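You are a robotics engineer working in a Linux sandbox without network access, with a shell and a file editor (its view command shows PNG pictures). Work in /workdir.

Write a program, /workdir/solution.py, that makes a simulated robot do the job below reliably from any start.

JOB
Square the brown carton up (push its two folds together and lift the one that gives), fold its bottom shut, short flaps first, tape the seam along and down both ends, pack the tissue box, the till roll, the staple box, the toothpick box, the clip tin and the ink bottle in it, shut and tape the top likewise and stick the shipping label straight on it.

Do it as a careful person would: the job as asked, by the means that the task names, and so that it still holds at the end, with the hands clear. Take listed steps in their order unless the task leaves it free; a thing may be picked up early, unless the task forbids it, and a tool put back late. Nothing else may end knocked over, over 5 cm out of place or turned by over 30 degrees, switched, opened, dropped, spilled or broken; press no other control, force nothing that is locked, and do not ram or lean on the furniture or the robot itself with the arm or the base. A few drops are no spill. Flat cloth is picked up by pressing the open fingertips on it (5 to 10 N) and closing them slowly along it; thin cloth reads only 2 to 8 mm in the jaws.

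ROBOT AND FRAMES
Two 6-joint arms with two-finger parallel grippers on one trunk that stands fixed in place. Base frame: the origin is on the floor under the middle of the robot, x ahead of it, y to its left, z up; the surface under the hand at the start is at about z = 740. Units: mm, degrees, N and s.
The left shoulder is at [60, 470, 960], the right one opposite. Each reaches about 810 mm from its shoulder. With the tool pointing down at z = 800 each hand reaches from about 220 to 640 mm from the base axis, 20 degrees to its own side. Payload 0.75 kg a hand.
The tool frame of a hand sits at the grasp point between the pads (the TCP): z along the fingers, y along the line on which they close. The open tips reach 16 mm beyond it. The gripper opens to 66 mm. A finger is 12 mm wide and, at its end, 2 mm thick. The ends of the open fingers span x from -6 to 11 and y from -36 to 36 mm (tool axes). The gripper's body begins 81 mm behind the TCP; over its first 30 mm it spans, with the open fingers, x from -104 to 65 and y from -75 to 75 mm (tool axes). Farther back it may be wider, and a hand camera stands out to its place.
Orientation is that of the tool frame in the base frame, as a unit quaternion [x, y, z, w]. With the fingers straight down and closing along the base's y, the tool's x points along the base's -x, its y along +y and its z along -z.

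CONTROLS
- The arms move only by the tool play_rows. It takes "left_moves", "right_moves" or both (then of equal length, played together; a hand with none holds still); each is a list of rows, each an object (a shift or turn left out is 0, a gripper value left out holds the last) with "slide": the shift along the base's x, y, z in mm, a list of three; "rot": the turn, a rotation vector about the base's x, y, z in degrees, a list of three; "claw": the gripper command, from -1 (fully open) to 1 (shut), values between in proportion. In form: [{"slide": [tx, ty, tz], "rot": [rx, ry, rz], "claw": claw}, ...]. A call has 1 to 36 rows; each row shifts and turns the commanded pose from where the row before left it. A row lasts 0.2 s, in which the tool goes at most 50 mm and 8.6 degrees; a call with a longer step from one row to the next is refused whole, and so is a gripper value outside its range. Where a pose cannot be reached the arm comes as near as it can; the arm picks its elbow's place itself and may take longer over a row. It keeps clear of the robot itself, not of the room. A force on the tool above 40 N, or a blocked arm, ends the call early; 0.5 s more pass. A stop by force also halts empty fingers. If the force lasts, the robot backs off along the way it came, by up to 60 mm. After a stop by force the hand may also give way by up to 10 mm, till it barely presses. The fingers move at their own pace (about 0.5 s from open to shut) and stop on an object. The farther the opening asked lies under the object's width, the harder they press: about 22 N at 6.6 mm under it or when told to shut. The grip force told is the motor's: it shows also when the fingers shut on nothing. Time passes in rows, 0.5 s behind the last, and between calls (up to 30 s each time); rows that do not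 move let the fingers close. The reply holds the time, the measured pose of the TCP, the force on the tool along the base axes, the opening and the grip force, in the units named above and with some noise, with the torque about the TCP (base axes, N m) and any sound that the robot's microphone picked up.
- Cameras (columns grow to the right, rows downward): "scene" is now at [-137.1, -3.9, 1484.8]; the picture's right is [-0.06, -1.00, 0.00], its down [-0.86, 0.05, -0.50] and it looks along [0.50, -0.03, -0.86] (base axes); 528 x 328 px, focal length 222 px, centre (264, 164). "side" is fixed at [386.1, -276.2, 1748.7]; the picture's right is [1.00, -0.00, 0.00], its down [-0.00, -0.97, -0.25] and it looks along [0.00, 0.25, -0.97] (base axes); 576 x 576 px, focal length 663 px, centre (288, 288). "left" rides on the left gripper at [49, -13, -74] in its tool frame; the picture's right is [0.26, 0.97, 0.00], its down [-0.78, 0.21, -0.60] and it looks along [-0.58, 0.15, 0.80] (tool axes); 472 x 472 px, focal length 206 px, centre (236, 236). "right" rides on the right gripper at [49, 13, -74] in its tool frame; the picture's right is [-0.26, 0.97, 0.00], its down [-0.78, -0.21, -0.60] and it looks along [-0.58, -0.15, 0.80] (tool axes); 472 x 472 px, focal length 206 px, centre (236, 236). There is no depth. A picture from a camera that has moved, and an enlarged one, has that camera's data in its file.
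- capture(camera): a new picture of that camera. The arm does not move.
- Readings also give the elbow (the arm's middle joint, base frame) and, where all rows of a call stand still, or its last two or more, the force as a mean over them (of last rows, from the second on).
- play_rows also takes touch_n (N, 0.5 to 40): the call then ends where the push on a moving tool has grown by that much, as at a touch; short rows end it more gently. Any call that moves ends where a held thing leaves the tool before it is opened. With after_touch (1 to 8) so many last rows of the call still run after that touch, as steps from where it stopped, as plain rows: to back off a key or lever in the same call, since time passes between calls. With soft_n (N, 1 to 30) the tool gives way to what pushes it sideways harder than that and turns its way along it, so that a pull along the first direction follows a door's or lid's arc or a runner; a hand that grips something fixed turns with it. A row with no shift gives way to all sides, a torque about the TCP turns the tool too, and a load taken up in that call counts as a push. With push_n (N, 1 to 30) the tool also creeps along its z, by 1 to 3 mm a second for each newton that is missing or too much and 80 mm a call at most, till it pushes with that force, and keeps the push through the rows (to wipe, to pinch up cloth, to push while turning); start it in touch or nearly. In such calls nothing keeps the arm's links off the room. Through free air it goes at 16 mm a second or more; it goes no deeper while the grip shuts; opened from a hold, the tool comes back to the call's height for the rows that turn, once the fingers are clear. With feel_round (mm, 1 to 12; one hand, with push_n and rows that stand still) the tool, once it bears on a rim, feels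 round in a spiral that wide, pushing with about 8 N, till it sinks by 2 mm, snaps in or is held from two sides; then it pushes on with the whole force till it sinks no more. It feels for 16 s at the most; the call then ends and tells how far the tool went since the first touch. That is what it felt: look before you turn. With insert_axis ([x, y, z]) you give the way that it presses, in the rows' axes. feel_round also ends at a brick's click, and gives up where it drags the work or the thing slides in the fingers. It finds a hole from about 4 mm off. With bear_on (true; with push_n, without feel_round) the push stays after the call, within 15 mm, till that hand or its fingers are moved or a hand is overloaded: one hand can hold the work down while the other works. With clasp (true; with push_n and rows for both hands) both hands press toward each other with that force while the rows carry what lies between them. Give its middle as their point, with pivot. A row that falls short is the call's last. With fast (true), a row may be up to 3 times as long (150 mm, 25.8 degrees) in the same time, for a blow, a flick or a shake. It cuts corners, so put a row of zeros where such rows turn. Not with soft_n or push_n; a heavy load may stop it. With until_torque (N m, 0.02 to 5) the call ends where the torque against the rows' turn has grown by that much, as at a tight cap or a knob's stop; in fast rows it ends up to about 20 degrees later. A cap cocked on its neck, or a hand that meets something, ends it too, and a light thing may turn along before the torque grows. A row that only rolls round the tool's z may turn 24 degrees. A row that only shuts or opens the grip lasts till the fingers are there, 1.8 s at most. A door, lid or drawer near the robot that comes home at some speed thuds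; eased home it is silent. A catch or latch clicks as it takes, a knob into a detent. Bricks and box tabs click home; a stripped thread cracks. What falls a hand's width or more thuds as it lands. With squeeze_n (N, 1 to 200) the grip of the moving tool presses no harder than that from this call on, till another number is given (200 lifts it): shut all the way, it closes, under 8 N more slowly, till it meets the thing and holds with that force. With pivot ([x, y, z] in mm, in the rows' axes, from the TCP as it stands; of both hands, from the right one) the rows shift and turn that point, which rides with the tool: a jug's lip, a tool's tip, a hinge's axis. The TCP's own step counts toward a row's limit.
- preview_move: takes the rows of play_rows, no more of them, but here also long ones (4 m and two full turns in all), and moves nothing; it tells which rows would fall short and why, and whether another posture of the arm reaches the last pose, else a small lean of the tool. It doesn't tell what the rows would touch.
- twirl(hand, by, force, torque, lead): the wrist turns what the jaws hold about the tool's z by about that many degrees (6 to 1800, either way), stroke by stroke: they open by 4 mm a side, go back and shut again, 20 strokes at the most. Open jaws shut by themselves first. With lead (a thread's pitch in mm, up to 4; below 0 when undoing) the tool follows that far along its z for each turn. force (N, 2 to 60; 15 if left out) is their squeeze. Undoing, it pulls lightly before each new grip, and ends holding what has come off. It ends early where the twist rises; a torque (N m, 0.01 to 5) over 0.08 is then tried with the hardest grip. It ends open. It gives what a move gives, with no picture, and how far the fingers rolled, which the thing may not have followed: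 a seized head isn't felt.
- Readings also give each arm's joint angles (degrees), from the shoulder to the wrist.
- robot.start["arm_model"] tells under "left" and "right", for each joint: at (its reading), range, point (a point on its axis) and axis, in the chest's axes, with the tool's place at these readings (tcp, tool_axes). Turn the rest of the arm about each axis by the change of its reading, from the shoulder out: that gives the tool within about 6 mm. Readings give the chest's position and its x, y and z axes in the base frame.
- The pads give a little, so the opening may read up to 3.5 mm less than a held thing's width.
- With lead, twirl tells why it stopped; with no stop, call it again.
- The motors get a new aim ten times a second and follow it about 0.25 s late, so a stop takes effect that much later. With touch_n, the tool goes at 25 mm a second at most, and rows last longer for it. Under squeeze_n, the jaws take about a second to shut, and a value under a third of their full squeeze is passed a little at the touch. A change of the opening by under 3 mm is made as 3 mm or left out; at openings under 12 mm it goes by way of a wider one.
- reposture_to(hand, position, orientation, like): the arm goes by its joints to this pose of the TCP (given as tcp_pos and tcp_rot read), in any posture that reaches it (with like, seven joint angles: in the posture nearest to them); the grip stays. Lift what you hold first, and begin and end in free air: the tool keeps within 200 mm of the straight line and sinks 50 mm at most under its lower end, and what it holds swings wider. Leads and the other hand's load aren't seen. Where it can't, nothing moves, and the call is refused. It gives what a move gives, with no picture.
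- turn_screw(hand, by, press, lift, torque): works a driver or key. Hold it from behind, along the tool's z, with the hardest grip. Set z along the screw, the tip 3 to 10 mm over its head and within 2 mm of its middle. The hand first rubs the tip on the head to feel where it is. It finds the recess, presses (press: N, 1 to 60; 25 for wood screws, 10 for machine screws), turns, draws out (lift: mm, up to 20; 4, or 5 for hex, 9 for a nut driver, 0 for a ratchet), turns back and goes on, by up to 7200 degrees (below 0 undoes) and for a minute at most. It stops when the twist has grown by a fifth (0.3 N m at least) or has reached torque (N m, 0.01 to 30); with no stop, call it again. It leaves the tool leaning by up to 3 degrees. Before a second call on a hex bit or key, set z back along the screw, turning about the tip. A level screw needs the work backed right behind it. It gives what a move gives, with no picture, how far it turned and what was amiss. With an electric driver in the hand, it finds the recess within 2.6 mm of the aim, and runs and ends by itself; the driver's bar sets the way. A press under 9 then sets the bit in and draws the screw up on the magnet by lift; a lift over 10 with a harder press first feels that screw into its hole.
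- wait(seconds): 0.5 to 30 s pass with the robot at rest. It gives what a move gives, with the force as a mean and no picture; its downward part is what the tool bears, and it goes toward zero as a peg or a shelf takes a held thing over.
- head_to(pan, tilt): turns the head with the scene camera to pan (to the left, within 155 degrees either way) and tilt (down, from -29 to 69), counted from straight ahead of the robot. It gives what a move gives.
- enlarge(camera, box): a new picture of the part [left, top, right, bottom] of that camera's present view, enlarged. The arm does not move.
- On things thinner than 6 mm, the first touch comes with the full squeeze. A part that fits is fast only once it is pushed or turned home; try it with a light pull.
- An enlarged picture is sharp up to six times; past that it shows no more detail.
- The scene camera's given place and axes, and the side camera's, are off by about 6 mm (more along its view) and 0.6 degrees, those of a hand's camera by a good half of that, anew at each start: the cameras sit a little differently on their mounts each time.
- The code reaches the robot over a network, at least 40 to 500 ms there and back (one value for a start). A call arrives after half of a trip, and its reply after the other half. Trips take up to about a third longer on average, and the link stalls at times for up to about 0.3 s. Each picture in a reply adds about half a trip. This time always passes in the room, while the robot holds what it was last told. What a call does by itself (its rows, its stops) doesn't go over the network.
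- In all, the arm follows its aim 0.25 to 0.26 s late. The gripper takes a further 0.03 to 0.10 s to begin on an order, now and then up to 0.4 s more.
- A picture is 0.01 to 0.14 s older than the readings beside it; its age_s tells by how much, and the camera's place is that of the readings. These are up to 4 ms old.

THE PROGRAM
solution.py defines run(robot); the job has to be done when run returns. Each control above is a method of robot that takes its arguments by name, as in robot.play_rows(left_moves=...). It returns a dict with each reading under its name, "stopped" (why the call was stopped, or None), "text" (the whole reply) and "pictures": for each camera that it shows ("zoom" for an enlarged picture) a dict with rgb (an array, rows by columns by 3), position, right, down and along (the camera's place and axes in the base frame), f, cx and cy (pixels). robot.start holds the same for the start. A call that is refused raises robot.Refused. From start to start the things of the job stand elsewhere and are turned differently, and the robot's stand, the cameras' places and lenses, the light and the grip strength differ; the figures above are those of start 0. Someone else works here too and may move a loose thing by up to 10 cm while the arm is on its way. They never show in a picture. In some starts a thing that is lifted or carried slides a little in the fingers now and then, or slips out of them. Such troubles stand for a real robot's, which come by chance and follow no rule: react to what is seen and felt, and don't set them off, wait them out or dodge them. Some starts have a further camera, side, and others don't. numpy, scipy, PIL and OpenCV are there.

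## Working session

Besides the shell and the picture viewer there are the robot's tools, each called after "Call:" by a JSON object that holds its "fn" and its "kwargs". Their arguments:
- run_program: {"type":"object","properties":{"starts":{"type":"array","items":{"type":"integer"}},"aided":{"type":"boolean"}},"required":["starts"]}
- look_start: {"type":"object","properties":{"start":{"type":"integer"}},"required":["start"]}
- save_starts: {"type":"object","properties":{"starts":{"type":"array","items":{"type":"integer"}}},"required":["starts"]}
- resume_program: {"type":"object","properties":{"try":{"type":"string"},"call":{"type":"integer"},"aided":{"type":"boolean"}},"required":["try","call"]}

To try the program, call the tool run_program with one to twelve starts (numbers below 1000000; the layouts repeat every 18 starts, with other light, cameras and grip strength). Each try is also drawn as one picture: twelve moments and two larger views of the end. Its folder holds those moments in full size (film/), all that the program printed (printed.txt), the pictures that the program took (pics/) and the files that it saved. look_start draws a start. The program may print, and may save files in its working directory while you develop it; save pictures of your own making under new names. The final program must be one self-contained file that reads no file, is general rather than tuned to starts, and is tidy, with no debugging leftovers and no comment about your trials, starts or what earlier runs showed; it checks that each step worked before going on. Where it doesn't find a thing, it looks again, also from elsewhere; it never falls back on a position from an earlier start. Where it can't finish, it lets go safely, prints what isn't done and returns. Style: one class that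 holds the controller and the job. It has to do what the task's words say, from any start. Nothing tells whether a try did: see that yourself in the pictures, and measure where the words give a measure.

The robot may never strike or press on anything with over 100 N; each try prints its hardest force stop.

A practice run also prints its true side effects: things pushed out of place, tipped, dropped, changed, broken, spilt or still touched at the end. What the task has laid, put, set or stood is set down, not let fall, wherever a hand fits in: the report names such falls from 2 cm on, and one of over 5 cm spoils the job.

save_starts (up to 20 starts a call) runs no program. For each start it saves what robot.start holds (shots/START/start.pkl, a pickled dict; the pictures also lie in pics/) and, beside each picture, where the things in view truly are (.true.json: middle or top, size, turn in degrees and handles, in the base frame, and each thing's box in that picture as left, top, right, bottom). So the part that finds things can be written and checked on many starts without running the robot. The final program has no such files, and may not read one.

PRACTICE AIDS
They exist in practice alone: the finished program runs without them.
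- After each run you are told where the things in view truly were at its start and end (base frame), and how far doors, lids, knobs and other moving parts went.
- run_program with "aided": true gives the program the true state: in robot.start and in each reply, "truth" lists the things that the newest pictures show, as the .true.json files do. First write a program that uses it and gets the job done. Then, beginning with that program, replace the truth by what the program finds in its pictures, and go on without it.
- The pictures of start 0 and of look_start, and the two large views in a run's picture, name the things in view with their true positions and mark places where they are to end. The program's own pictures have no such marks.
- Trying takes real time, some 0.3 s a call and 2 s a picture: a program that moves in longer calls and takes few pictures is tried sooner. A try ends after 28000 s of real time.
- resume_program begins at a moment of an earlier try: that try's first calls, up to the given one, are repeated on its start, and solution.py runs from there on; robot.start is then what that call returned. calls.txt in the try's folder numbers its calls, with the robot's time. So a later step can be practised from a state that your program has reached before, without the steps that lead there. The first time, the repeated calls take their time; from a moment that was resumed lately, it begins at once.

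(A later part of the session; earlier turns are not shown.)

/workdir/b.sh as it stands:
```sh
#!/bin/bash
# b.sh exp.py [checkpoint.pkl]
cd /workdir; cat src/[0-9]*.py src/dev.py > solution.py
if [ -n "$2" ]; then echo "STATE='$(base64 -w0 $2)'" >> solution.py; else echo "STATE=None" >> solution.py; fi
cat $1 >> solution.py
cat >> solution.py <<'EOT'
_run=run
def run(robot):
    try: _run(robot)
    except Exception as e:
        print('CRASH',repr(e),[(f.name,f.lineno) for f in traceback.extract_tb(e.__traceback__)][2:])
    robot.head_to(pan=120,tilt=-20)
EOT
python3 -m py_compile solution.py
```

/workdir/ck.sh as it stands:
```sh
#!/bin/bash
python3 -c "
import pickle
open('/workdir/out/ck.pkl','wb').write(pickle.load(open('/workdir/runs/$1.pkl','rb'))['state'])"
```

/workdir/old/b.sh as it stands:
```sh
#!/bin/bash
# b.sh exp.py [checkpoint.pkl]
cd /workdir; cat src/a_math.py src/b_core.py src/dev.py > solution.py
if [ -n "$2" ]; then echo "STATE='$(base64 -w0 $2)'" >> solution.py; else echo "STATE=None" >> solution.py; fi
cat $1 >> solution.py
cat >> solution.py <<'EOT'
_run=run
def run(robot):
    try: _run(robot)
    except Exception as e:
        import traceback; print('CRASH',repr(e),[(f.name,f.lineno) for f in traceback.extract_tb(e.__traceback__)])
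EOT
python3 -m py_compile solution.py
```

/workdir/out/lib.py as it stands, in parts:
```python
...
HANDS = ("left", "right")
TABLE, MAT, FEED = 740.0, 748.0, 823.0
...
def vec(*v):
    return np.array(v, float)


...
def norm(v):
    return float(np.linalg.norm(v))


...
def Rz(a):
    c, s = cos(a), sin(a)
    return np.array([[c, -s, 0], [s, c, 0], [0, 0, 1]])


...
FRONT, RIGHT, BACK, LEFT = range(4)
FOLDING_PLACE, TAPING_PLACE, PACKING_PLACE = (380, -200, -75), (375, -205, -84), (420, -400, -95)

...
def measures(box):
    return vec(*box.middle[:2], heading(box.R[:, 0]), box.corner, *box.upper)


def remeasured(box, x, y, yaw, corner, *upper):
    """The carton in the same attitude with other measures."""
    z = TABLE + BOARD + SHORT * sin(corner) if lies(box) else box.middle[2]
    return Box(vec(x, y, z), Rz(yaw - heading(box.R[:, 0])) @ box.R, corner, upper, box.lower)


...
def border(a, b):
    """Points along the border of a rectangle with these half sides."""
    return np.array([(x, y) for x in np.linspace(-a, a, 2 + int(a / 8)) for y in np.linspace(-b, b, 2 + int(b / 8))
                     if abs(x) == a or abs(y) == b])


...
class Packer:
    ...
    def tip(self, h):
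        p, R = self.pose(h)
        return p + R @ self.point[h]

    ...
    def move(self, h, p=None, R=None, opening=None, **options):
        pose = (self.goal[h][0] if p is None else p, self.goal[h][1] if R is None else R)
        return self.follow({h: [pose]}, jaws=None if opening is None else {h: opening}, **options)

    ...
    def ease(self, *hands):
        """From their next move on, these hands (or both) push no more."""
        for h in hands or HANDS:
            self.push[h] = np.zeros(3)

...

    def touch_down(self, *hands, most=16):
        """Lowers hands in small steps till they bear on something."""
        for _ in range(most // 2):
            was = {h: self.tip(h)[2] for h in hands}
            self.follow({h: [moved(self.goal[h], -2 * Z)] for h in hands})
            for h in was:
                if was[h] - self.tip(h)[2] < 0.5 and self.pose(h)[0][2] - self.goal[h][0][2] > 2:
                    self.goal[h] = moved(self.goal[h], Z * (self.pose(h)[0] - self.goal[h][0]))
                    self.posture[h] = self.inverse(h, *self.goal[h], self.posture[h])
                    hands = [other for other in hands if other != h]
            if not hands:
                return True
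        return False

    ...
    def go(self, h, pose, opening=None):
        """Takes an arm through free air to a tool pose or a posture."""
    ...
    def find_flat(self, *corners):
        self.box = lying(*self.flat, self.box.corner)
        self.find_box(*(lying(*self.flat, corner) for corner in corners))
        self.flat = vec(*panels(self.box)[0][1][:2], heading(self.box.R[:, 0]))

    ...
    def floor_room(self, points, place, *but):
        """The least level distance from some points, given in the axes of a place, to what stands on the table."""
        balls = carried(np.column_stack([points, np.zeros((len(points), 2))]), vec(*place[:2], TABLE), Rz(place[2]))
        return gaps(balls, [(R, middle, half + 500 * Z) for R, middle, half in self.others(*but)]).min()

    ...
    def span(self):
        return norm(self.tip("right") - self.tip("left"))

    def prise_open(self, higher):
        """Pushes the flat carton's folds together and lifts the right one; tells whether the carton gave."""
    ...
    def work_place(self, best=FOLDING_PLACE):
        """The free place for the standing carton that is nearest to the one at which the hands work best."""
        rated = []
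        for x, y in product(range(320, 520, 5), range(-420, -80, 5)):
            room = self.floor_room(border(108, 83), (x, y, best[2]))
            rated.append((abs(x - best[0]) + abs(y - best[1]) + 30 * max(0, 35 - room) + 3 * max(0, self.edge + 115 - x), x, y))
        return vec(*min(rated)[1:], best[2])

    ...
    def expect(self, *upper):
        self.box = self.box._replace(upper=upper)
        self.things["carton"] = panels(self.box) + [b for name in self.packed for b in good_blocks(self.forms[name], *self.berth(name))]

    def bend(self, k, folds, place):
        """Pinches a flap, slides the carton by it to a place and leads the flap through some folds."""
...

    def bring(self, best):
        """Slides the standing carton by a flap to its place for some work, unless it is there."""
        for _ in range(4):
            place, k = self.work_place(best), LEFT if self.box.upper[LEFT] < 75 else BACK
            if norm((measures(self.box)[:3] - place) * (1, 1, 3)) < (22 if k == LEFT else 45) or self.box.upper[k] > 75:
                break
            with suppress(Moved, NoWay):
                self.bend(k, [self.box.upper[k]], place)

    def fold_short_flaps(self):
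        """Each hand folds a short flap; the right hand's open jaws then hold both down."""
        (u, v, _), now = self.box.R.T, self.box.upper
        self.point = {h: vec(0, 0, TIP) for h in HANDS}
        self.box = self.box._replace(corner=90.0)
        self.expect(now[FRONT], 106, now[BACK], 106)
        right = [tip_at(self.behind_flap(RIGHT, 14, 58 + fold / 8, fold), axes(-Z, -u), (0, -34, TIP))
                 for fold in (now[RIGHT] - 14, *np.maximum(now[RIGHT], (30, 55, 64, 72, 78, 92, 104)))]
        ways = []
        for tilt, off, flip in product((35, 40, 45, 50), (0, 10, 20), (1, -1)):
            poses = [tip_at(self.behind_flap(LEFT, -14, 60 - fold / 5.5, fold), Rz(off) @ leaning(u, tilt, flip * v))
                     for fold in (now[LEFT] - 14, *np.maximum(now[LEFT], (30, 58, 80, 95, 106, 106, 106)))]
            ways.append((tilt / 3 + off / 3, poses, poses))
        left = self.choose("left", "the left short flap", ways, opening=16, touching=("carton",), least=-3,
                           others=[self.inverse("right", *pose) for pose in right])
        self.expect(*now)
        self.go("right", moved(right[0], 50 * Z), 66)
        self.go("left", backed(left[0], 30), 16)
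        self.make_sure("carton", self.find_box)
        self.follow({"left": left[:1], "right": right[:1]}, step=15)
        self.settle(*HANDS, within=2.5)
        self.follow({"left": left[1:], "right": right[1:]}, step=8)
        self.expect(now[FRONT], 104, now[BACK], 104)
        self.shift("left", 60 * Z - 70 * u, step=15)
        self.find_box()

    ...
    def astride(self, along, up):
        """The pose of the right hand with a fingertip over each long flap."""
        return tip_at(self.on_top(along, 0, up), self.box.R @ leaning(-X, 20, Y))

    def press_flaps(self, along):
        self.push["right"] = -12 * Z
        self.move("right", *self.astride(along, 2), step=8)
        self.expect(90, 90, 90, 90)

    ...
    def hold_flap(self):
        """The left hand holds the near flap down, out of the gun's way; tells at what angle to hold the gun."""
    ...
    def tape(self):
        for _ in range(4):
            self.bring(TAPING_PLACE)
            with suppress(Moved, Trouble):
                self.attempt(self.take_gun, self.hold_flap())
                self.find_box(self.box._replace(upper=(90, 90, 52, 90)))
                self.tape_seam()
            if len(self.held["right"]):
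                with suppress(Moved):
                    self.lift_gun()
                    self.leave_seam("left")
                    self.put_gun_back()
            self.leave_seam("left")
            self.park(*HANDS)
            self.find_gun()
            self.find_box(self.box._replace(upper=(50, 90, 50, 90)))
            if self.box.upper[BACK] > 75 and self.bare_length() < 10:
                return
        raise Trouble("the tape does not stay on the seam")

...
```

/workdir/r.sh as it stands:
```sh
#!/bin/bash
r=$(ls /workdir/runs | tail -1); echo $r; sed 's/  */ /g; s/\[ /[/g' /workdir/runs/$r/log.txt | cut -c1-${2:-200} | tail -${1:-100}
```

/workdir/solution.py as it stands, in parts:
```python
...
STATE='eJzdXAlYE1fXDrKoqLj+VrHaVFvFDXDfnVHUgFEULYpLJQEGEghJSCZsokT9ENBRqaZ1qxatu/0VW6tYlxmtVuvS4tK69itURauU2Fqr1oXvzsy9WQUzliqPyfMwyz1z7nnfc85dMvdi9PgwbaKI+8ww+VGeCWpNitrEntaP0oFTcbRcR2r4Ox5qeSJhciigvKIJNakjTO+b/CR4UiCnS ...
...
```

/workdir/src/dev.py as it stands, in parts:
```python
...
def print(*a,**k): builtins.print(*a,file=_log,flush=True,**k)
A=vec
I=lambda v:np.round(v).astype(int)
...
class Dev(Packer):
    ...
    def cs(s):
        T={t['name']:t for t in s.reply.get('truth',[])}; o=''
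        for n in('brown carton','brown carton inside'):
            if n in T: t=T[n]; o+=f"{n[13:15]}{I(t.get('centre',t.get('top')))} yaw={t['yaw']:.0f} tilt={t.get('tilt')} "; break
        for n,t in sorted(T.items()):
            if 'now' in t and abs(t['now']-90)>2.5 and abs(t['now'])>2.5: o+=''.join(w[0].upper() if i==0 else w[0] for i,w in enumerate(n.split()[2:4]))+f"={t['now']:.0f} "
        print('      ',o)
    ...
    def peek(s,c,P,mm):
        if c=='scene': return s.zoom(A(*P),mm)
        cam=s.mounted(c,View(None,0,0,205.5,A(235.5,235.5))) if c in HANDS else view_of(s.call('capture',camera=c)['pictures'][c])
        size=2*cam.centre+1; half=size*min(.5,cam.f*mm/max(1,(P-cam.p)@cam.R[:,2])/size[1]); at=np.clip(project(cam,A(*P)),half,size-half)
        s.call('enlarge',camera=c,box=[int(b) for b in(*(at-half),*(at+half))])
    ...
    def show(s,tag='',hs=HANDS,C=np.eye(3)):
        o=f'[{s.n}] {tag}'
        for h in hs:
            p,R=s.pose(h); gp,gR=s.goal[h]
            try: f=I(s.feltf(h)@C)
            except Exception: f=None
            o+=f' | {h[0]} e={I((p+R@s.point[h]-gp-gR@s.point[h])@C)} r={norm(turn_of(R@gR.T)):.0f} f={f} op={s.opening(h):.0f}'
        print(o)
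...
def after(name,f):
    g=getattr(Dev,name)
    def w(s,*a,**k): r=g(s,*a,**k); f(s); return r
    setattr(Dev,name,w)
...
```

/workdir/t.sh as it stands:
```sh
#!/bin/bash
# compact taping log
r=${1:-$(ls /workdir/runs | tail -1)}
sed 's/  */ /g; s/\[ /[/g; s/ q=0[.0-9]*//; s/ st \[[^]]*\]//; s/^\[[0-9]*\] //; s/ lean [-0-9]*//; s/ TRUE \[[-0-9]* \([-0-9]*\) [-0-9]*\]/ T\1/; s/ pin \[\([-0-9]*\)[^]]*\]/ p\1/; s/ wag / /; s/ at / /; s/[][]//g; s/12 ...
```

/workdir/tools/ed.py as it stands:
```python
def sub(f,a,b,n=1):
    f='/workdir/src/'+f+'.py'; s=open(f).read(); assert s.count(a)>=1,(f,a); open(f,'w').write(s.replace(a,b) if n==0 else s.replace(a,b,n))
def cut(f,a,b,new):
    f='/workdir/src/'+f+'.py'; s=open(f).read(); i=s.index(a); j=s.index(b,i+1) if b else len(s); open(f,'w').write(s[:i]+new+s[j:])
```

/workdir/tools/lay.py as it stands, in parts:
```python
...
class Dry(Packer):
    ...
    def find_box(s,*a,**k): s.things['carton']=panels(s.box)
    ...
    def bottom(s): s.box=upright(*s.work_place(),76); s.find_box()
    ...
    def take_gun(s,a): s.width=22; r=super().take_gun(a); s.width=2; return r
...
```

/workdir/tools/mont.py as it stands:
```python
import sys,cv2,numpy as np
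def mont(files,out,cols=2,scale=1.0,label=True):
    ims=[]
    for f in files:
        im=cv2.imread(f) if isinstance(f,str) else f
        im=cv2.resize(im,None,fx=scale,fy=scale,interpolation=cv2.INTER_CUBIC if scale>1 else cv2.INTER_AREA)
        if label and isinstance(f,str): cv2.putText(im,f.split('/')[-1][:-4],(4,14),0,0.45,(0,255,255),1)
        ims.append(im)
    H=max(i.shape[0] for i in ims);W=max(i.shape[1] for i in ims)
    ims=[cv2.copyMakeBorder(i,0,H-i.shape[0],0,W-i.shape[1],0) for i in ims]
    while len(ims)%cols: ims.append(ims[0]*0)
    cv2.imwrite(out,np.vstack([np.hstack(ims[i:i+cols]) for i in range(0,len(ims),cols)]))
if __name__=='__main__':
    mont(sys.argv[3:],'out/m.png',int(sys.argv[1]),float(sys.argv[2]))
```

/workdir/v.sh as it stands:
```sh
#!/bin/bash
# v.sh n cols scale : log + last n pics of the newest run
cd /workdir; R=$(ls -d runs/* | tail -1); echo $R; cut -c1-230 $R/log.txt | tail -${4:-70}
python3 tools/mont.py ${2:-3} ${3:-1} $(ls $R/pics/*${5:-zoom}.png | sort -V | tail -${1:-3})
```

Call:
{"fn": "resume_program", "kwargs": {"try": "125_start57", "call": 398, "aided": true}}

```text
start 57: the program ran to its end; ended at 1138 s after 275 calls; force stops 0; side effects: none; picture: runs/127_start57/film.png
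truly, at the start (base frame, mm): brown carton middle [462.0, -32.0, 742.0], turned -90.0 degrees; tissue box middle [451.0, 301.0, 768.0], turned -5.0 degrees; brown carton inside top [417.0, -31.0, 823.0], turned -90.0 degrees; till roll middle [438.0, 145.0, 776.0], turned -95.0 degrees; staple box middle [354.0, 308.0, 761.0], turned -5.0 degrees; toothpick box middle [341.0, 153.0, 763.0], turned -5.0 degrees; clip tin middle [348.0, 231.0, 762.0], turned -95.0 degrees; ink bottle middle [444.0, 223.0, 779.0], turned -95.0 degrees; shipping label middle [559.0, 213.0, 823.0], turned -95.0 degrees; brown carton left bottom flap middle [374.0, -6.0, 748.0], turned to 0.0 degrees (shut 90.0, open 0.0); brown carton front bottom flap middle [370.0, -31.0, 742.0], turned to 0.0 degrees (shut 90.0, open 0.0); brown carton back bottom flap middle [370.0, -191.0, 751.0], turned to 0.0 degrees (shut 90.0, open 0.0); goods board middle [479.0, 220.0, 744.0], turned -95.0 degrees; brown carton left wall middle [462.0, -6.0, 748.0], turned to 2.0 degrees (shut 90.0, open 0.0); brown carton back wall middle [462.0, -191.0, 751.0], turned to 178.0 degrees (shut 90.0, open 0.0); label feeder middle [585.0, 211.0, 785.0], turned -95.0 degrees
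truly, at the end (base frame, mm): brown carton middle [273.0, -128.0, 871.0], turned -87.0 degrees; tissue box middle [451.0, 301.0, 768.0], turned -5.0 degrees; brown carton inside top [355.0, -124.0, 916.0], turned -87.0 degrees; till roll middle [438.0, 145.0, 776.0], turned -95.0 degrees; staple box middle [354.0, 308.0, 761.0], turned -5.0 degrees; toothpick box middle [341.0, 153.0, 763.0], turned -5.0 degrees; clip tin middle [348.0, 231.0, 762.0], turned -95.0 degrees; ink bottle middle [444.0, 223.0, 779.0], turned -95.0 degrees; shipping label middle [559.0, 213.0, 823.0], turned -95.0 degrees; brown carton right wall middle [360.0, -231.0, 871.0], turned to 89.8 degrees (shut 90.0, open 0.0); brown carton right bottom flap middle [358.0, -191.0, 918.0], turned to 90.0 degrees (shut 90.0, open 0.0); red tape gun middle [483.0, -372.0, 777.0], turned -2.0 degrees; tape gun board middle [502.0, -377.0, 744.0], turned -92.0 degrees; brown carton right top flap middle [360.0, -231.0, 784.0], turned to 0.0 degrees (shut 90.0, open 0.0); brown carton front bottom flap middle [314.0, -126.0, 922.0], turned to 90.2 degrees (shut 90.0, open 0.0); brown carton back bottom flap middle [396.0, -123.0, 922.0], turned to 90.1 degrees (shut 90.0, open 0.0)
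truly, parts that move: brown carton left bottom flap turns from 90 (shut) to 0 (open) degrees: 0 at the start, 0 to 91.3 on the way, 89.9 at the end; brown carton front bottom flap turns from 90 (shut) to 0 (open) degrees: 0 at the start, -1.6 to 90.3 on the way, 90.2 at the end; brown carton back bottom flap turns from 90 (shut) to 0 (open) degrees: 0 at the start, -6.8 to 90.3 on the way, 90.1 at the end; brown carton left wall turns from 90 (shut) to 0 (open) degrees: 2 at the start, 2 to 135 on the way, 89.8 at the end; brown carton back wall turns from 90 (shut) to 0 (open) degrees: 178 at the start, 45 to 178 on the way, 90.2 at the end; brown carton left top flap turns from 90 (shut) to 0 (open) degrees: 0 at the start, 0 to 0 on the way, 0 at the end; brown carton front top flap turns from 90 (shut) to 0 (open) degrees: 0 at the start, -2.2 to 2.5 on the way, -1.5 at the end; brown carton back top flap turns from 90 (shut) to 0 (open) degrees: 0 at the start, 0 to 2.7 on the way, 1.9 at the end
```

```bash
cd /workdir && ./r.sh 22 130
```

```text
127_start57
[617] 44 0 12 8 0 7 at [43 0 10] lean 9 a=-53 pin [-18 -3 -2] wag [-1 1] q=0.67 TRUE [42 -4 11] st [13 8 -1] rip
[619] 69 0 12 8 0 7 at [69 -2 11] lean 9 a=-53 pin [-18 -3 -1] wag [-1 0] q=0.67 TRUE [68 -5 11] st [13 8 -1] rip
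[621] 94 0 12 8 0 7 at [93 1 11] lean 9 a=-53 pin [-18 -4 -1] wag [-1 1] q=0.67 TRUE [93 -1 11] st [14 8 -1] rip
[623] 94 0 16 8 0 0 at [103 7 15] lean 8 a=-53 pin [-17 -4 -1] wag [-1 0] q=0.68 TRUE [102 4 16] st [8 5 0] 
[625] 106 0 26 25 0 0 at [103 7 32] lean 27 a=-53 pin [-18 -3 -2] wag [-1 0] q=0.66 TRUE [102 3 33] st [10 0 -4] 
[627] 122 0 22 55 0 0 at [124 13 41] lean 58 a=-54 pin [-18 -2 -3] wag [0 0] q=0.61 TRUE [123 11 42] st [8 -8 -15] 
[629] 134 0 6 74 0 0 at [144 10 10] lean 76 a=-54 pin [-18 -1 -3] wag [-1 0] q=0.64 TRUE [143 9 11] st [3 -15 -19] 
[631] 132 0 -12 80 0 0 at [140 4 -14] lean 82 a=-53 pin [-17 -1 -4] wag [0 1] q=0.61 TRUE [139 3 -14] st [0 -16 -19] 
[633] 132 0 -12 80 0 0 at [135 1 -11] lean 83 a=-54 pin [-17 0 -4] wag [-1 0] q=0.61 TRUE [134 0 -10] st [-3 -18 -18] 
[635] 120.5 0 -12 80 -2.475 0 at [120 -6 -10] lean 82 a=-54 pin [-18 -2 -4] wag [0 1] q=0.61 TRUE [120 -7 -9] st [-3 -15 -18] 
[637] 120.5 0 -12 80 -4.5 0 at [119 -4 -15] lean 82 a=-55 pin [-17 -1 -4] wag [0 3] q=0.64 TRUE [120 -5 -16] st [-3 -14 -18] rip
[639] 120.5 0 -22 80 -4.5 0 at [120 -5 -24] lean 82 a=-56 pin [-17 -2 -4] wag [0 4] q=0.64 TRUE [120 -6 -24] st [-3 -13 -20] rip
[641] 120.5 0 -32 80 -4.5 0 at [119 -5 -34] lean 82 a=-57 pin [-17 -3 -3] wag [2 5] q=0.64 TRUE [120 -5 -34] st [-3 -14 -20] 
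[643] 120.5 0 -41 80 -4.5 0 at [119 -4 -44] lean 82 a=-58 pin [-16 -2 -4] wag [2 6] q=0.65 TRUE [120 -4 -45] st [-3 -13 -21] rip
[645] 120.5 0 -41 65 -3 0 at [118 -5 -48] lean 66 a=-59 pin [-16 -3 -4] wag [3 9] q=0.64 TRUE [119 -5 -49] st [-3 -14 -22] 
[647] 120.5 0 -41 52 -3 0 at [116 -7 -46] lean 54 a=-63 pin [-17 0 -6] wag [6 12] q=0.62 TRUE [116 -8 -46] st [-3 -16 -25] 
[649] 120.5 0 -41 45 -3 0 at [122 -3 -58] lean 44 a=-64 pin [-18 0 -6] wag [9 17] q=0.69 TRUE [120 -7 -56] st [-3 -16 -23] 
[651] 120.5 0 -41 38 -3 0 at [120 -8 -55] lean 42 a=-65 pin [-18 0 -6] wag [10 19] q=0.64 TRUE [118 -13 -52] st [-3 -14 -17] snap
[655] grasp at [371 -90 -66] lean 1 a=-12 pin [-18 -1 -1] wag [0 0] q=0.66 TRUE [370 -93 -62]
[666] RESYNC left [-0.1 -1. -0.2 -1.2 -0.1 2.1]
[672] tape 999999999999999999999 555555540 999999999
DONE
```

```bash
cd /workdir && ./t.sh 127_start57 | sed -n '1,6p;12,26p;38,80p' | cut -c1-100
```

```text
grip right 21.6 27.6
grasp 346 261 -62 a=-32 p-10 0 0 T265
grasp 341 280 -52 a=-32 p-12 0 0 T283
grasp 336 300 -38 a=-32 p-13 0 0 T301
grasp 334 307 -29 a=-35 p-14 0 0 T307
grasp 343 282 -49 a=-48 p-13 0 0 T280
-128 0 -41 6 0 0 -132 3 -46 a=-55 p-24 -1 -2 T-6 
-128 0 -41 6 0 0 -128 2 -43 a=-55 p-26 -1 -1 T-10 
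-W 0 -41 6 1.65 0 -123 -2 -39 a=-56 p-23 1 -3 T-11 
-W 0 -41 6 3 0 -121 1 -38 a=-56 p-24 -2 -6 T-10 rip
-W 3 -30 6 3 0 -124 -1 -34 a=-57 p-24 -1 -8 T-11 
-W 3 -18 7 3 0 -123 -3 -15 a=-58 p-22 -2 -9 T-10 rip
-W 3 -7 8 2.55 0 -121 -2 -8 a=-58 p-20 -3 -9 T-8 
-126 0 -5 10 0 0 -131 -4 -8 a=-58 p-20 0 0 T-7 
-128 8 68 26 0 0 -131 8 70 a=-58 p-21 0 0 T5 
-90 8 68 18 0 0 -88 7 70 a=-58 p-19 -1 0 T5 
-90 4 40 12 0 0 -91 5 43 a=-57 p-20 -1 0 T2 
-90 0 17 8 0 0 -88 1 19 a=-58 p-21 0 0 T-4 
-90 0 12 8 0 3.85 -88 1 8 a=-58 p-21 0 0 T-4 rip
-90 0 12 8 0 7 -89 -1 9 a=-58 p-20 -1 0 T-4 
-80 0 12 8 0 7 -87 0 8 a=-57 p-21 0 0 T-4 rip
132 0 -12 80 0 0 138 3 -12 a=-58 p-18 0 1 T2 
132 0 -12 80 0 0 136 1 -11 a=-58 p-18 -1 1 T1 
132 0 -12 80 0 0 133 1 -13 a=-58 p-17 0 1 T0 
W 0 -12 80 -2.475 0 119 -3 -10 a=-59 p-18 0 2 T-3 rip
W 0 -12 80 -4.5 0 120 -4 -10 a=-59 p-18 0 3 T-4 
W 0 -22 80 -4.5 0 119 -3 -25 a=-59 p-18 0 3 T-2 rip
W 0 -32 80 -4.5 0 118 -5 -33 a=-60 p-18 1 4 T-4 
W 0 -41 80 -4.5 0 118 -4 -44 a=-61 p-17 1 5 T-3 rip
W 0 -41 65 -3 0 115 -8 -51 a=-64 p-17 2 7 T-9 
W 0 -41 52 -3 0 125 3 -56 a=-64 p-16 5 15 T0 
W 0 -41 45 -3 0 118 -12 -49 a=-68 p-17 7 16 T-13 
W 0 -41 38 -3 0 123 -5 -57 a=-68 p-18 9 20 T-9 snap
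grasp 367 -95 -68 a=-12 p-18 3 0 T-99
tape gun 475 -373 -3 0 moved 19 err -6 0 -1 z 748 tilt 0
box U 351 -129 -87 90 84 93 75 91x2 off -3 5 -1 0 err -2 -1 0 0 -7 3 -15 91 dz -1
grip right 21.6 26.6
grasp 347 279 -49 a=-28 p-12 0 0 T283
grasp 343 297 -41 a=-28 p-14 0 0 T299
grasp 338 309 -30 a=-29 p-14 0 0 T312
grasp 339 309 -25 a=-35 p-14 0 0 T312
grasp 349 282 -47 a=-49 p-12 0 0 T281
grasp 390 97 -85 a=-52 p-12 -1 1 T99
grasp 139 13 77 a=-52 p-15 0 0 T10
grasp -140 7 75 a=-52 p-16 0 0 T2
grasp -138 2 -44 a=-52 p-17 1 0 T-6
-128 0 -41 6 0 0 -129 0 -41 a=-52 p-18 0 0 T-7 
-W 0 -41 6 1.65 0 -122 4 -40 a=-52 p-19 1 -3 T-5 
-W 0 -41 6 3 0 -123 4 -42 a=-52 p-21 0 -7 T-5 rip
-W 3 -30 6 3 0 -123 0 -30 a=-53 p-21 -1 -9 T-9 
-W 3 -18 7 2.55 0 -122 1 -24 a=-53 p-21 -2 -8 T-9 rip
-W 3 -7 8 2.55 0 -123 -5 -10 a=-54 p-20 -2 -9 T-13 
-126 0 -5 10 0 0 -130 -1 -6 a=-54 p-21 0 0 T-8 
-128 8 68 26 0 0 -132 11 70 a=-53 p-21 0 0 T4 
-90 8 68 18 0 0 -88 5 71 a=-53 p-19 -1 0 T1 
-90 4 40 12 0 0 -87 8 41 a=-53 p-19 -1 0 T3 
-90 0 17 8 0 0 -88 1 17 a=-53 p-21 -1 0 T-5 
-90 0 12 8 0 3.85 -89 -2 8 a=-53 p-22 0 0 T-10 rip
-90 0 12 8 0 7 -90 -2 8 a=-53 p-22 0 0 T-10 rip
-80 0 12 8 0 7 -86 -6 9 a=-53 p-21 -1 0 T-12 rip
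-56 0 12 8 0 7 -64 -3 8 a=-53 p-21 0 -1 T-9 rip
-31 0 12 8 0 7 -32 -2 9 a=-53 p-20 0 0 T-8 rip
-6 0 12 8 0 7 -5 1 10 a=-53 p-19 0 1 T-4 rip
19 0 12 8 0 7 18 0 10 a=-53 p-19 0 0 T-3 rip
```

```bash
cd /workdir && cat > /tmp/a.py <<'EOF'
exec(open('/workdir/tools/lay.py').read())
def wp(self,best,need):
        rated = []
        for x, y in product(range(320, 520, 5), range(-420, -80, 5)):
            room = self.floor_room(border(108, 83), (x, y, best[2]))
            rated.append((abs(x - best[0]) + abs(y - best[1]) + 30 * max(0, need - room) + 3 * max(0, self.edge + 115 - x), x, y))
        return vec(*min(rated)[1:], best[2])
for n in range(int(sys.argv[1]),18,2):
  o=f'{n}'
  for need in (35,18):
    b=Dry(n); b.bottom(); p=wp(b,FOLDING_PLACE,need); o+=f' | {p[:2]} edge {b.edge:.0f}'
    if need==18 and (p==p0).all(): break
    p0=p
    b.box=remeasured(b.box,*p+(-18,-8,-11),90,45,88,45,88); b.find_box()
    try:
        a=b.hold_flap(); o+=f' a={a}'; b.take_gun(a)
    except Trouble as e: o+=str(e)
  print(o)
EOF
export OMP_NUM_THREADS=1; python3 /tmp/a.py 0 > /tmp/o0 & python3 /tmp/a.py 1 > /tmp/o1; wait; cat /tmp/o0 /tmp/o1 | sort -n
```

```text
0 | [ 380. -200.] edge 218 a=-20 | [ 380. -200.] edge 218
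1 | [ 380. -200.] edge 266 a=-20 | [ 380. -200.] edge 266
2 | [ 380. -200.] edge 220 a=-20 | [ 380. -200.] edge 220
3 | [ 380. -135.] edge 258 a=-40 | [ 375. -155.] edge 258 a=-30
4 | [ 440. -200.] edge 326 a=-30 | [ 440. -200.] edge 326
5 | [ 380. -200.] edge 236 a=-20 | [ 380. -200.] edge 236
6 | [ 380. -200.] edge 250 a=-20 | [ 380. -200.] edge 250
7 | [ 395. -200.] edge 278 a=-20 | [ 395. -200.] edge 278
8 | [ 385. -200.] edge 270 a=-20 | [ 385. -200.] edge 270
9 | [ 380. -200.] edge 236 a=-20 | [ 380. -200.] edge 236
10 | [ 380. -200.] edge 236 a=-20 | [ 380. -200.] edge 236
11 | [ 390. -200.] edge 276 a=-20 | [ 390. -200.] edge 276
12 | [ 390. -200.] edge 272 a=-20 | [ 390. -200.] edge 272
13 | [ 405. -200.] edge 290 a=-25 | [ 405. -200.] edge 290
14 | [ 380. -200.] edge 228 a=-20 | [ 380. -200.] edge 228
15 | [ 380. -200.] edge 242 a=-20 | [ 380. -200.] edge 242
16 | [ 420. -200.] edge 302 a=-25 | [ 420. -200.] edge 302
17 | [ 380. -200.] edge 252 a=-20 | [ 380. -200.] edge 252
```

```bash
cd /workdir && cat > /tmp/e.py <<'EOF'
exec(open('/workdir/tools/ed.py').read())
cut('6_fold','    def bring(self, best):','    def fold_short_flaps','''    def drag(self, place):
        """Presses the folded flaps down and slides the carton by them to a place."""
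        folds = self.box.upper
        self.go("right", self.astride(0, 80), 66)
        self.press_flaps(0)
        self.box = self.box._replace(middle=vec(*place[:2], self.box.middle[2]))
        self.press_flaps(0)
        self.ease()
        self.move("right", *self.astride(0, 80), step=12)
        self.expect(*folds)
        self.find_box()

    def bring(self, best):
        """Slides the standing carton to its place for some work, unless it is there."""
        for _ in range(4):
            place, k = self.work_place(best), LEFT if self.box.upper[LEFT] < 75 else BACK
            off = measures(self.box)[:3] - place
            with suppress(Moved, NoWay):
                if self.box.upper[BACK] < 38 and norm(off * (1, 1, 3)) > (22 if k == LEFT else 45):
                    self.bend(k, [self.box.upper[k]], place)
                elif norm(off[:2]) > 35:
                    self.drag(place)

''')
sub('2_shapes','FOLDING_PLACE, TAPING_PLACE, PACKING_PLACE = (380, -200, -75), (375, -205, -84), (420, -400, -95)',
'''# Where the hands work best on the standing carton: x, y and yaw, and the room that it needs there.
FOLDING_PLACE, TAPING_PLACE, PACKING_PLACE = (380, -200, -75, 20), (370, -205, -84, 18), (420, -400, -95, 35)''')
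sub('5_square','30 * max(0, 35 - room)','30 * max(0, best[3] - room)')
sub('7_tape','self.box.upper[BACK] > 75 and self.bare','self.box.upper[BACK] > 65 and self.bare')
EOF
python3 /tmp/e.py; cat > e.py <<'EOF'
def run(robot):
    b=Dev(robot,STATE)
    b.find_box(b.box._replace(upper=(50, 90, 50, 90)))
    for d in((-50,0),(0,60),(50,0),(0,-40)):
        b.drag(b.box.middle[:2]+d); print(d,I(measures(b.box))); b.cs()
EOF
./b.sh e.py out/ck.pkl
```

```text
(no output)
```

Call:
{"fn": "resume_program", "kwargs": {"try": "125_start62", "call": 880, "aided": true}}

```text
start 62: the program ran to its end; ended at 1451 s after 22 calls; force stops 0; side effects: none; picture: runs/128_start62/film.png
truly, at the start (base frame, mm): tissue box middle [524.0, 239.0, 768.0], turned -23.0 degrees; brown carton inside top [447.0, -122.0, 823.0], turned -94.0 degrees; till roll middle [465.0, 95.0, 776.0], turned -113.0 degrees; staple box middle [435.0, 276.0, 761.0], turned -23.0 degrees; toothpick box middle [375.0, 132.0, 763.0], turned -23.0 degrees; clip tin middle [405.0, 204.0, 762.0], turned -113.0 degrees; ink bottle middle [495.0, 167.0, 779.0], turned -113.0 degrees; shipping label middle [601.0, 123.0, 823.0], turned -113.0 degrees; brown carton left bottom flap middle [406.0, -95.0, 748.0], turned to 0.0 degrees (shut 90.0, open 0.0); brown carton front bottom flap middle [400.0, -120.0, 742.0], turned to 0.0 degrees (shut 90.0, open 0.0); brown carton left wall middle [493.0, -100.0, 748.0], turned to 2.0 degrees (shut 90.0, open 0.0); brown carton back bottom flap middle [390.0, -279.0, 751.0], turned to 0.0 degrees (shut 90.0, open 0.0); brown carton back wall middle [481.0, -285.0, 751.0], turned to 178.0 degrees (shut 90.0, open 0.0); goods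 board middle [527.0, 154.0, 744.0], turned -113.0 degrees; brown carton left top flap middle [580.0, -106.0, 748.0], turned to 0.0 degrees (shut 90.0, open 0.0); brown carton front top flap middle [582.0, -131.0, 742.0], turned to 0.0 degrees (shut 90.0, open 0.0)
truly, at the end (base frame, mm): brown carton middle [517.0, -215.0, 792.0], turned -81.0 degrees; tissue box middle [468.0, -277.0, 767.0], turned -34.0 degrees; brown carton inside top [436.0, -227.0, 748.0], turned -81.0 degrees; staple box middle [397.0, -182.0, 760.0], turned 142.0 degrees; toothpick box middle [396.0, -184.0, 788.0], turned 143.0 degrees; clip tin middle [466.0, -276.0, 801.0], turned -7.0 degrees; ink bottle middle [382.0, -246.0, 775.0], turned -135.0 degrees; shipping label middle [601.0, 123.0, 823.0], turned -113.0 degrees; brown carton back top flap middle [387.0, -235.0, 868.0], turned to 52.0 degrees (shut 90.0, open 0.0); brown carton front top flap middle [485.0, -220.0, 868.0], turned to 51.6 degrees (shut 90.0, open 0.0); brown carton right top flap middle [446.0, -293.0, 841.0], turned to 87.3 degrees (shut 90.0, open 0.0); brown carton left top flap middle [426.0, -162.0, 841.0], turned to 87.3 degrees (shut 90.0, open 0.0); brown carton back wall middle [355.0, -240.0, 792.0], turned to 90.2 degrees (shut 90.0, open 0.0); brown carton left wall middle [419.0, -122.0, 792.0], turned to 89.8 degrees (shut 90.0, open 0.0); brown carton right bottom flap middle [446.0, -293.0, 745.0], turned to 89.7 degrees (shut 90.0, open 0.0); brown carton back bottom flap middle [395.0, -234.0, 742.0], turned to 90.0 degrees (shut 90.0, open 0.0)
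truly, parts that move: brown carton left bottom flap turns from 90 (shut) to 0 (open) degrees: 0 at the start, 0 to 89.7 on the way, 89.7 at the end; brown carton front bottom flap turns from 90 (shut) to 0 (open) degrees: 0 at the start, 0 to 90 on the way, 90 at the end; brown carton left wall turns from 90 (shut) to 0 (open) degrees: 2 at the start, 2 to 89.8 on the way, 89.8 at the end; brown carton back bottom flap turns from 90 (shut) to 0 (open) degrees: 0 at the start, 0 to 90 on the way, 90 at the end; brown carton back wall turns from 90 (shut) to 0 (open) degrees: 178 at the start, 90.2 to 178 on the way, 90.2 at the end; brown carton left top flap turns from 90 (shut) to 0 (open) degrees: 0 at the start, 0 to 90 on the way, 87.3 at the end; brown carton front top flap turns from 90 (shut) to 0 (open) degrees: 0 at the start, 0 to 90.3 on the way, 51.6 at the end; brown carton right top flap turns from 90 (shut) to 0 (open) degrees: 87.3 at the start, 87.3 to 90 on the way, 87.3 at the end
```

```bash
cd /workdir && ./r.sh 20 130; sed -i 's/((-50,0),(0,60),(50,0),(0,-40))/((50,0),(0,40),(-50,0),(0,-40))/' e.py; ./b.sh e.py runs/125_start57/ck_398.pkl
```

```text
128_start62
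[881] box U [425 -268 -82 90 51 88 52 86] q=0.64x2 off [7 -39 0 0] err [-1 -1 0 0 0 1 0 -1] dz -0
[886] box U [383 -269 -82 90 53 89 52 85] q=0.63 off [8 0 0 0] err [0 -1 0 0 1 2 1 -3] dz 0
(-50, 0) [383 -269 -82 90 53 89 52 85]
 [465 -256 792] yaw=-82 tilt=90 Bt=52 Ft=51 Lt=87 Rt=87 
[891] box U [394 -214 -84 90 53 91 52 81] q=0.66 off [11 -5 -1 0] err [0 -1 0 0 1 4 1 -6] dz -0
(0, 60) [394 -214 -84 90 53 91 52 81]
 [475 -203 792] yaw=-83 tilt=90 Bt=52 Ft=52 Lt=87 Rt=87 
[896] box U [438 -203 -81 90 53 92 52 83] q=0.65 off [-6 11 2 0] err [-1 -1 0 0 1 4 0 -4] dz 0
(50, 0) [438 -203 -81 90 53 92 52 83]
 [520 -189 792] yaw=-82 tilt=90 Bt=52 Ft=52 Lt=87 Rt=87 
[901] box U [435 -229 -81 90 54 91 52 84] q=0.64 off [-3 14 0 0] err [-1 -2 0 0 2 3 0 -4] dz -0
(0, -40) [435 -229 -81 90 54 91 52 84]
 [517 -215 792] yaw=-81 tilt=90 Bt=52 Ft=52 Lt=87 Rt=87 
```

Call:
{"fn": "resume_program", "kwargs": {"try": "125_start57", "call": 398, "aided": true}}

```text
start 57: the program ran to its end; ended at 794 s after 22 calls; force stops 0; side effects: none; picture: runs/129_start57/film.png
truly, at the start (base frame, mm): brown carton middle [462.0, -32.0, 742.0], turned -90.0 degrees; tissue box middle [451.0, 301.0, 768.0], turned -5.0 degrees; brown carton inside top [417.0, -31.0, 823.0], turned -90.0 degrees; till roll middle [438.0, 145.0, 776.0], turned -95.0 degrees; staple box middle [354.0, 308.0, 761.0], turned -5.0 degrees; toothpick box middle [341.0, 153.0, 763.0], turned -5.0 degrees; clip tin middle [348.0, 231.0, 762.0], turned -95.0 degrees; ink bottle middle [444.0, 223.0, 779.0], turned -95.0 degrees; shipping label middle [559.0, 213.0, 823.0], turned -95.0 degrees; brown carton left bottom flap middle [374.0, -6.0, 748.0], turned to 0.0 degrees (shut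 90.0, open 0.0); brown carton front bottom flap middle [370.0, -31.0, 742.0], turned to 0.0 degrees (shut 90.0, open 0.0); brown carton back bottom flap middle [370.0, -191.0, 751.0], turned to 0.0 degrees (shut 90.0, open 0.0); goods board middle [479.0, 220.0, 744.0], turned -95.0 degrees; brown carton left wall middle [462.0, -6.0, 748.0], turned to 2.0 degrees (shut 90.0, open 0.0); brown carton back wall middle [462.0, -191.0, 751.0], turned to 178.0 degrees (shut 90.0, open 0.0); label feeder middle [585.0, 211.0, 785.0], turned -95.0 degrees
truly, at the end (base frame, mm): brown carton middle [277.0, -124.0, 871.0], turned -85.0 degrees; tissue box middle [451.0, 301.0, 768.0], turned -5.0 degrees; brown carton inside top [359.0, -117.0, 916.0], turned -85.0 degrees; till roll middle [438.0, 145.0, 776.0], turned -95.0 degrees; staple box middle [354.0, 308.0, 761.0], turned -5.0 degrees; toothpick box middle [341.0, 153.0, 763.0], turned -5.0 degrees; clip tin middle [348.0, 231.0, 762.0], turned -95.0 degrees; ink bottle middle [444.0, 223.0, 779.0], turned -95.0 degrees; shipping label middle [559.0, 213.0, 823.0], turned -95.0 degrees; brown carton back bottom flap middle [409.0, -114.0, 947.0], turned to 51.8 degrees (shut 90.0, open 0.0); brown carton front bottom flap middle [309.0, -122.0, 947.0], turned to 51.1 degrees (shut 90.0, open 0.0); brown carton right bottom flap middle [365.0, -184.0, 920.0], turned to 87.4 degrees (shut 90.0, open 0.0); brown carton left bottom flap middle [353.0, -52.0, 920.0], turned to 87.4 degrees (shut 90.0, open 0.0); brown carton back wall middle [441.0, -111.0, 871.0], turned to 90.3 degrees (shut 90.0, open 0.0); brown carton right wall middle [368.0, -224.0, 871.0], turned to 89.7 degrees (shut 90.0, open 0.0); brown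 carton left wall middle [350.0, -11.0, 871.0], turned to 89.7 degrees (shut 90.0, open 0.0)
truly, parts that move: brown carton left bottom flap turns from 90 (shut) to 0 (open) degrees: 0 at the start, 0 to 90 on the way, 87.4 at the end; brown carton front bottom flap turns from 90 (shut) to 0 (open) degrees: 0 at the start, 0 to 90.3 on the way, 51.1 at the end; brown carton back bottom flap turns from 90 (shut) to 0 (open) degrees: 0 at the start, 0 to 90.3 on the way, 51.8 at the end; brown carton left wall turns from 90 (shut) to 0 (open) degrees: 2 at the start, 2 to 89.8 on the way, 89.7 at the end; brown carton back wall turns from 90 (shut) to 0 (open) degrees: 178 at the start, 90.2 to 178 on the way, 90.3 at the end; brown carton right bottom flap turns from 90 (shut) to 0 (open) degrees: 87.1 at the start, 87.1 to 90 on the way, 87.4 at the end; brown carton right top flap turns from 90 (shut) to 0 (open) degrees: 0 at the start, 0 to 0 on the way, 0 at the end; brown carton back top flap turns from 90 (shut) to 0 (open) degrees: 1.9 at the start, 1.9 to 18.1 on the way, 6.1 at the end
```

```bash
cd /workdir && ./r.sh 20 130
```

```text
129_start57
[404] box U [399 -131 -85 89 49 91 50 84] q=0.63 off [-6 4 1 0] err [-3 -2 0 0 0 4 0 -3] dz -1
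(50, 0) [399 -131 -85 89 49 91 50 84]
 [321 -136 871] yaw=-85 tilt=90 Bb=49 Fb=48 Lb=87 Rb=87 
(0, 40) [401 -89 -85 89 50 91 52 85]
 [323 -94 871] yaw=-85 tilt=90 Bb=51 Fb=50 
[414] box U [357 -87 -86 90 52 93 53 86] q=0.56 off [6 2 -1 0] err [-3 -1 0 0 1 5 1 -2] dz -1
(-50, 0) [357 -87 -86 90 52 93 53 86]
 [278 -91 871] yaw=-86 tilt=90 Bb=52 Fb=51 
[419] box U [356 -119 -85 89 52 93 53 87] q=0.59 off [-1 8 1 0] err [-3 -2 0 0 1 6 1 -1] dz -1
(0, -40) [356 -119 -85 89 52 93 53 87]
 [277 -124 871] yaw=-85 tilt=90 Bb=52 Fb=51 Lb=87 Rb=87 
```

```bash
cd /workdir; cat > e.py <<'EOF'
def run(robot):
    b=Dev(robot,STATE)
    b.find_flat()
    def look(s):
        C=Rz(s.flat[2]); s.show(C=C); print('    tips',*[I((s.tip(h)-A(*s.flat[:2],TABLE))@C) for h in HANDS],'span %.0f'%s.span()); s.peek('scene',A(*s.flat[:2],TABLE)+C[:,0]*80,140); s.cs()
    after('squeeze',look); after('stay',look); after('touch_down',look)
    b.prise_open(0.5)
EOF
./ck.sh 125_start57/v_0076_box; ./b.sh e.py out/ck.pkl
```

```text
(no output)
```

Call:
{"fn": "resume_program", "kwargs": {"try": "125_start57", "call": 75, "aided": true}}

```text
start 57: the program ran to its end; ended at 165 s after 31 calls; force stops 0; side effects: tc carton left is still touched; picture: runs/130_start57/film.png
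truly, at the start (base frame, mm): brown carton middle [462.0, -32.0, 742.0], turned -90.0 degrees; tissue box middle [451.0, 301.0, 768.0], turned -5.0 degrees; brown carton inside top [417.0, -31.0, 823.0], turned -90.0 degrees; till roll middle [438.0, 145.0, 776.0], turned -95.0 degrees; staple box middle [354.0, 308.0, 761.0], turned -5.0 degrees; toothpick box middle [341.0, 153.0, 763.0], turned -5.0 degrees; clip tin middle [348.0, 231.0, 762.0], turned -95.0 degrees; ink bottle middle [444.0, 223.0, 779.0], turned -95.0 degrees; shipping label middle [559.0, 213.0, 823.0], turned -95.0 degrees; brown carton left bottom flap middle [374.0, -6.0, 748.0], turned to 0.0 degrees (shut 90.0, open 0.0); brown carton front bottom flap middle [370.0, -31.0, 742.0], turned to 0.0 degrees (shut 90.0, open 0.0); brown carton back bottom flap middle [370.0, -191.0, 751.0], turned to 0.0 degrees (shut 90.0, open 0.0); goods board middle [479.0, 220.0, 744.0], turned -95.0 degrees; brown carton left wall middle [462.0, -6.0, 748.0], turned to 2.0 degrees (shut 90.0, open 0.0); brown carton back wall middle [462.0, -191.0, 751.0], turned to 178.0 degrees (shut 90.0, open 0.0); label feeder middle [585.0, 211.0, 785.0], turned -95.0 degrees
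truly, at the end (base frame, mm): brown carton middle [327.0, -25.0, 742.0], turned -88.0 degrees; tissue box middle [451.0, 301.0, 768.0], turned -5.0 degrees; brown carton inside top [282.0, -27.0, 824.0], turned -88.0 degrees; till roll middle [438.0, 145.0, 776.0], turned -95.0 degrees; staple box middle [354.0, 308.0, 761.0], turned -5.0 degrees; toothpick box middle [341.0, 153.0, 763.0], turned -5.0 degrees; clip tin middle [348.0, 231.0, 762.0], turned -95.0 degrees; ink bottle middle [444.0, 223.0, 779.0], turned -95.0 degrees; shipping label middle [559.0, 213.0, 823.0], turned -95.0 degrees; brown carton left wall middle [326.0, 0.0, 749.0], turned to 2.0 degrees (shut 90.0, open 0.0); brown carton left bottom flap middle [238.0, -3.0, 749.0], turned to 0.0 degrees (shut 90.0, open 0.0); brown carton right wall middle [334.0, -210.0, 744.0], turned to 2.0 degrees (shut 90.0, open 0.0); brown carton front bottom flap middle [236.0, -29.0, 742.0], turned to 0.0 degrees (shut 90.0, open 0.0); brown carton back wall middle [333.0, -185.0, 751.0], turned to 178.0 degrees (shut 90.0, open 0.0); brown carton left top flap middle [413.0, 3.0, 749.0], turned to 0.0 degrees (shut 90.0, open 0.0); brown carton right bottom flap middle [247.0, -213.0, 744.0], turned to -0.0 degrees (shut 90.0, open 0.0)
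truly, parts that move: brown carton left bottom flap turns from 90 (shut) to 0 (open) degrees: 0 at the start, 0 to 0 on the way, 0 at the end; brown carton front bottom flap turns from 90 (shut) to 0 (open) degrees: 0 at the start, 0 to 0 on the way, 0 at the end; brown carton back bottom flap turns from 90 (shut) to 0 (open) degrees: 0 at the start, 0 to 0 on the way, 0 at the end; brown carton left wall turns from 90 (shut) to 0 (open) degrees: 2 at the start, 2 to 2 on the way, 2 at the end; brown carton back wall turns from 90 (shut) to 0 (open) degrees: 178 at the start, 178 to 178 on the way, 178 at the end; brown carton left top flap turns from 90 (shut) to 0 (open) degrees: 0 at the start, 0 to 0 on the way, 0 at the end; brown carton front top flap turns from 90 (shut) to 0 (open) degrees: 0 at the start, 0 to 0 on the way, 0 at the end; brown carton back top flap turns from 90 (shut) to 0 (open) degrees: 0 at the start, 0 to 0 on the way, 0 at the end
```

```bash
cd /workdir && ./r.sh 30 130; ./v.sh 6 2 1 >/dev/null
```

```text
130_start57
[76] box L [327 -113 -89 1 0 0 0 0] q=0.55 off [5 -3 1 0] err [-2 -2 0 -1 0 0 0 0] dz -1
[87] | l e=[-2 0 0] r=0 f=[7 4 -4] op=25 | r e=[-1 -1 0] r=0 f=[-2 2 -2] op=25
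 tips [-113 -20 5] [270 -21 8] span 382
 [327 -32 742] yaw=-89 tilt=0 Bw=178 
[94] | l e=[-2 -1 0] r=1 f=[10 4 -12] op=24 | r e=[-3 2 2] r=0 f=[0 -2 2] op=24
 tips [-113 -21 5] [252 -18 10] span 365
 [328 -23 742] yaw=-89 tilt=0 Bw=178 
[96] | l e=[0 1 0] r=1 f=[12 1 -13] op=24 | r e=[-6 1 2] r=1 f=[-2 -4 5] op=24
 tips [-104 -19 5] [255 -19 11] span 360
 [329 -19 743] yaw=-89 tilt=0 Bw=178 
[98] | l e=[6 -5 0] r=0 f=[8 1 -11] op=24 | r e=[-20 -4 8] r=3 f=[4 -3 7] op=24
 tips [-99 -25 5] [244 -24 31] span 344
 [327 -25 742] yaw=-88 tilt=0 Bw=178 
[100] | l e=[6 -5 0] r=0 f=[7 0 -7] op=24 | r e=[-18 -4 8] r=2 f=[4 -4 7] op=24
 tips [-99 -25 5] [241 -24 55] span 344
 [327 -25 742] yaw=-88 tilt=0 Bw=178 
[102] | l e=[6 -5 0] r=0 f=[1 0 -2] op=24 | r e=[-7 -1 4] r=1 f=[3 -4 6] op=24
 tips [-99 -25 5] [239 -21 83] span 347
 [327 -25 742] yaw=-88 tilt=0 Bw=178 
[104] | l e=[6 -5 0] r=0 f=[-2 0 -1] op=24 | r e=[-4 0 3] r=1 f=[6 -6 14] op=24
 tips [-99 -25 5] [220 -20 114] span 337
 [327 -25 742] yaw=-88 tilt=0 Bw=178 
prise 0.5 True ground 1.3
```

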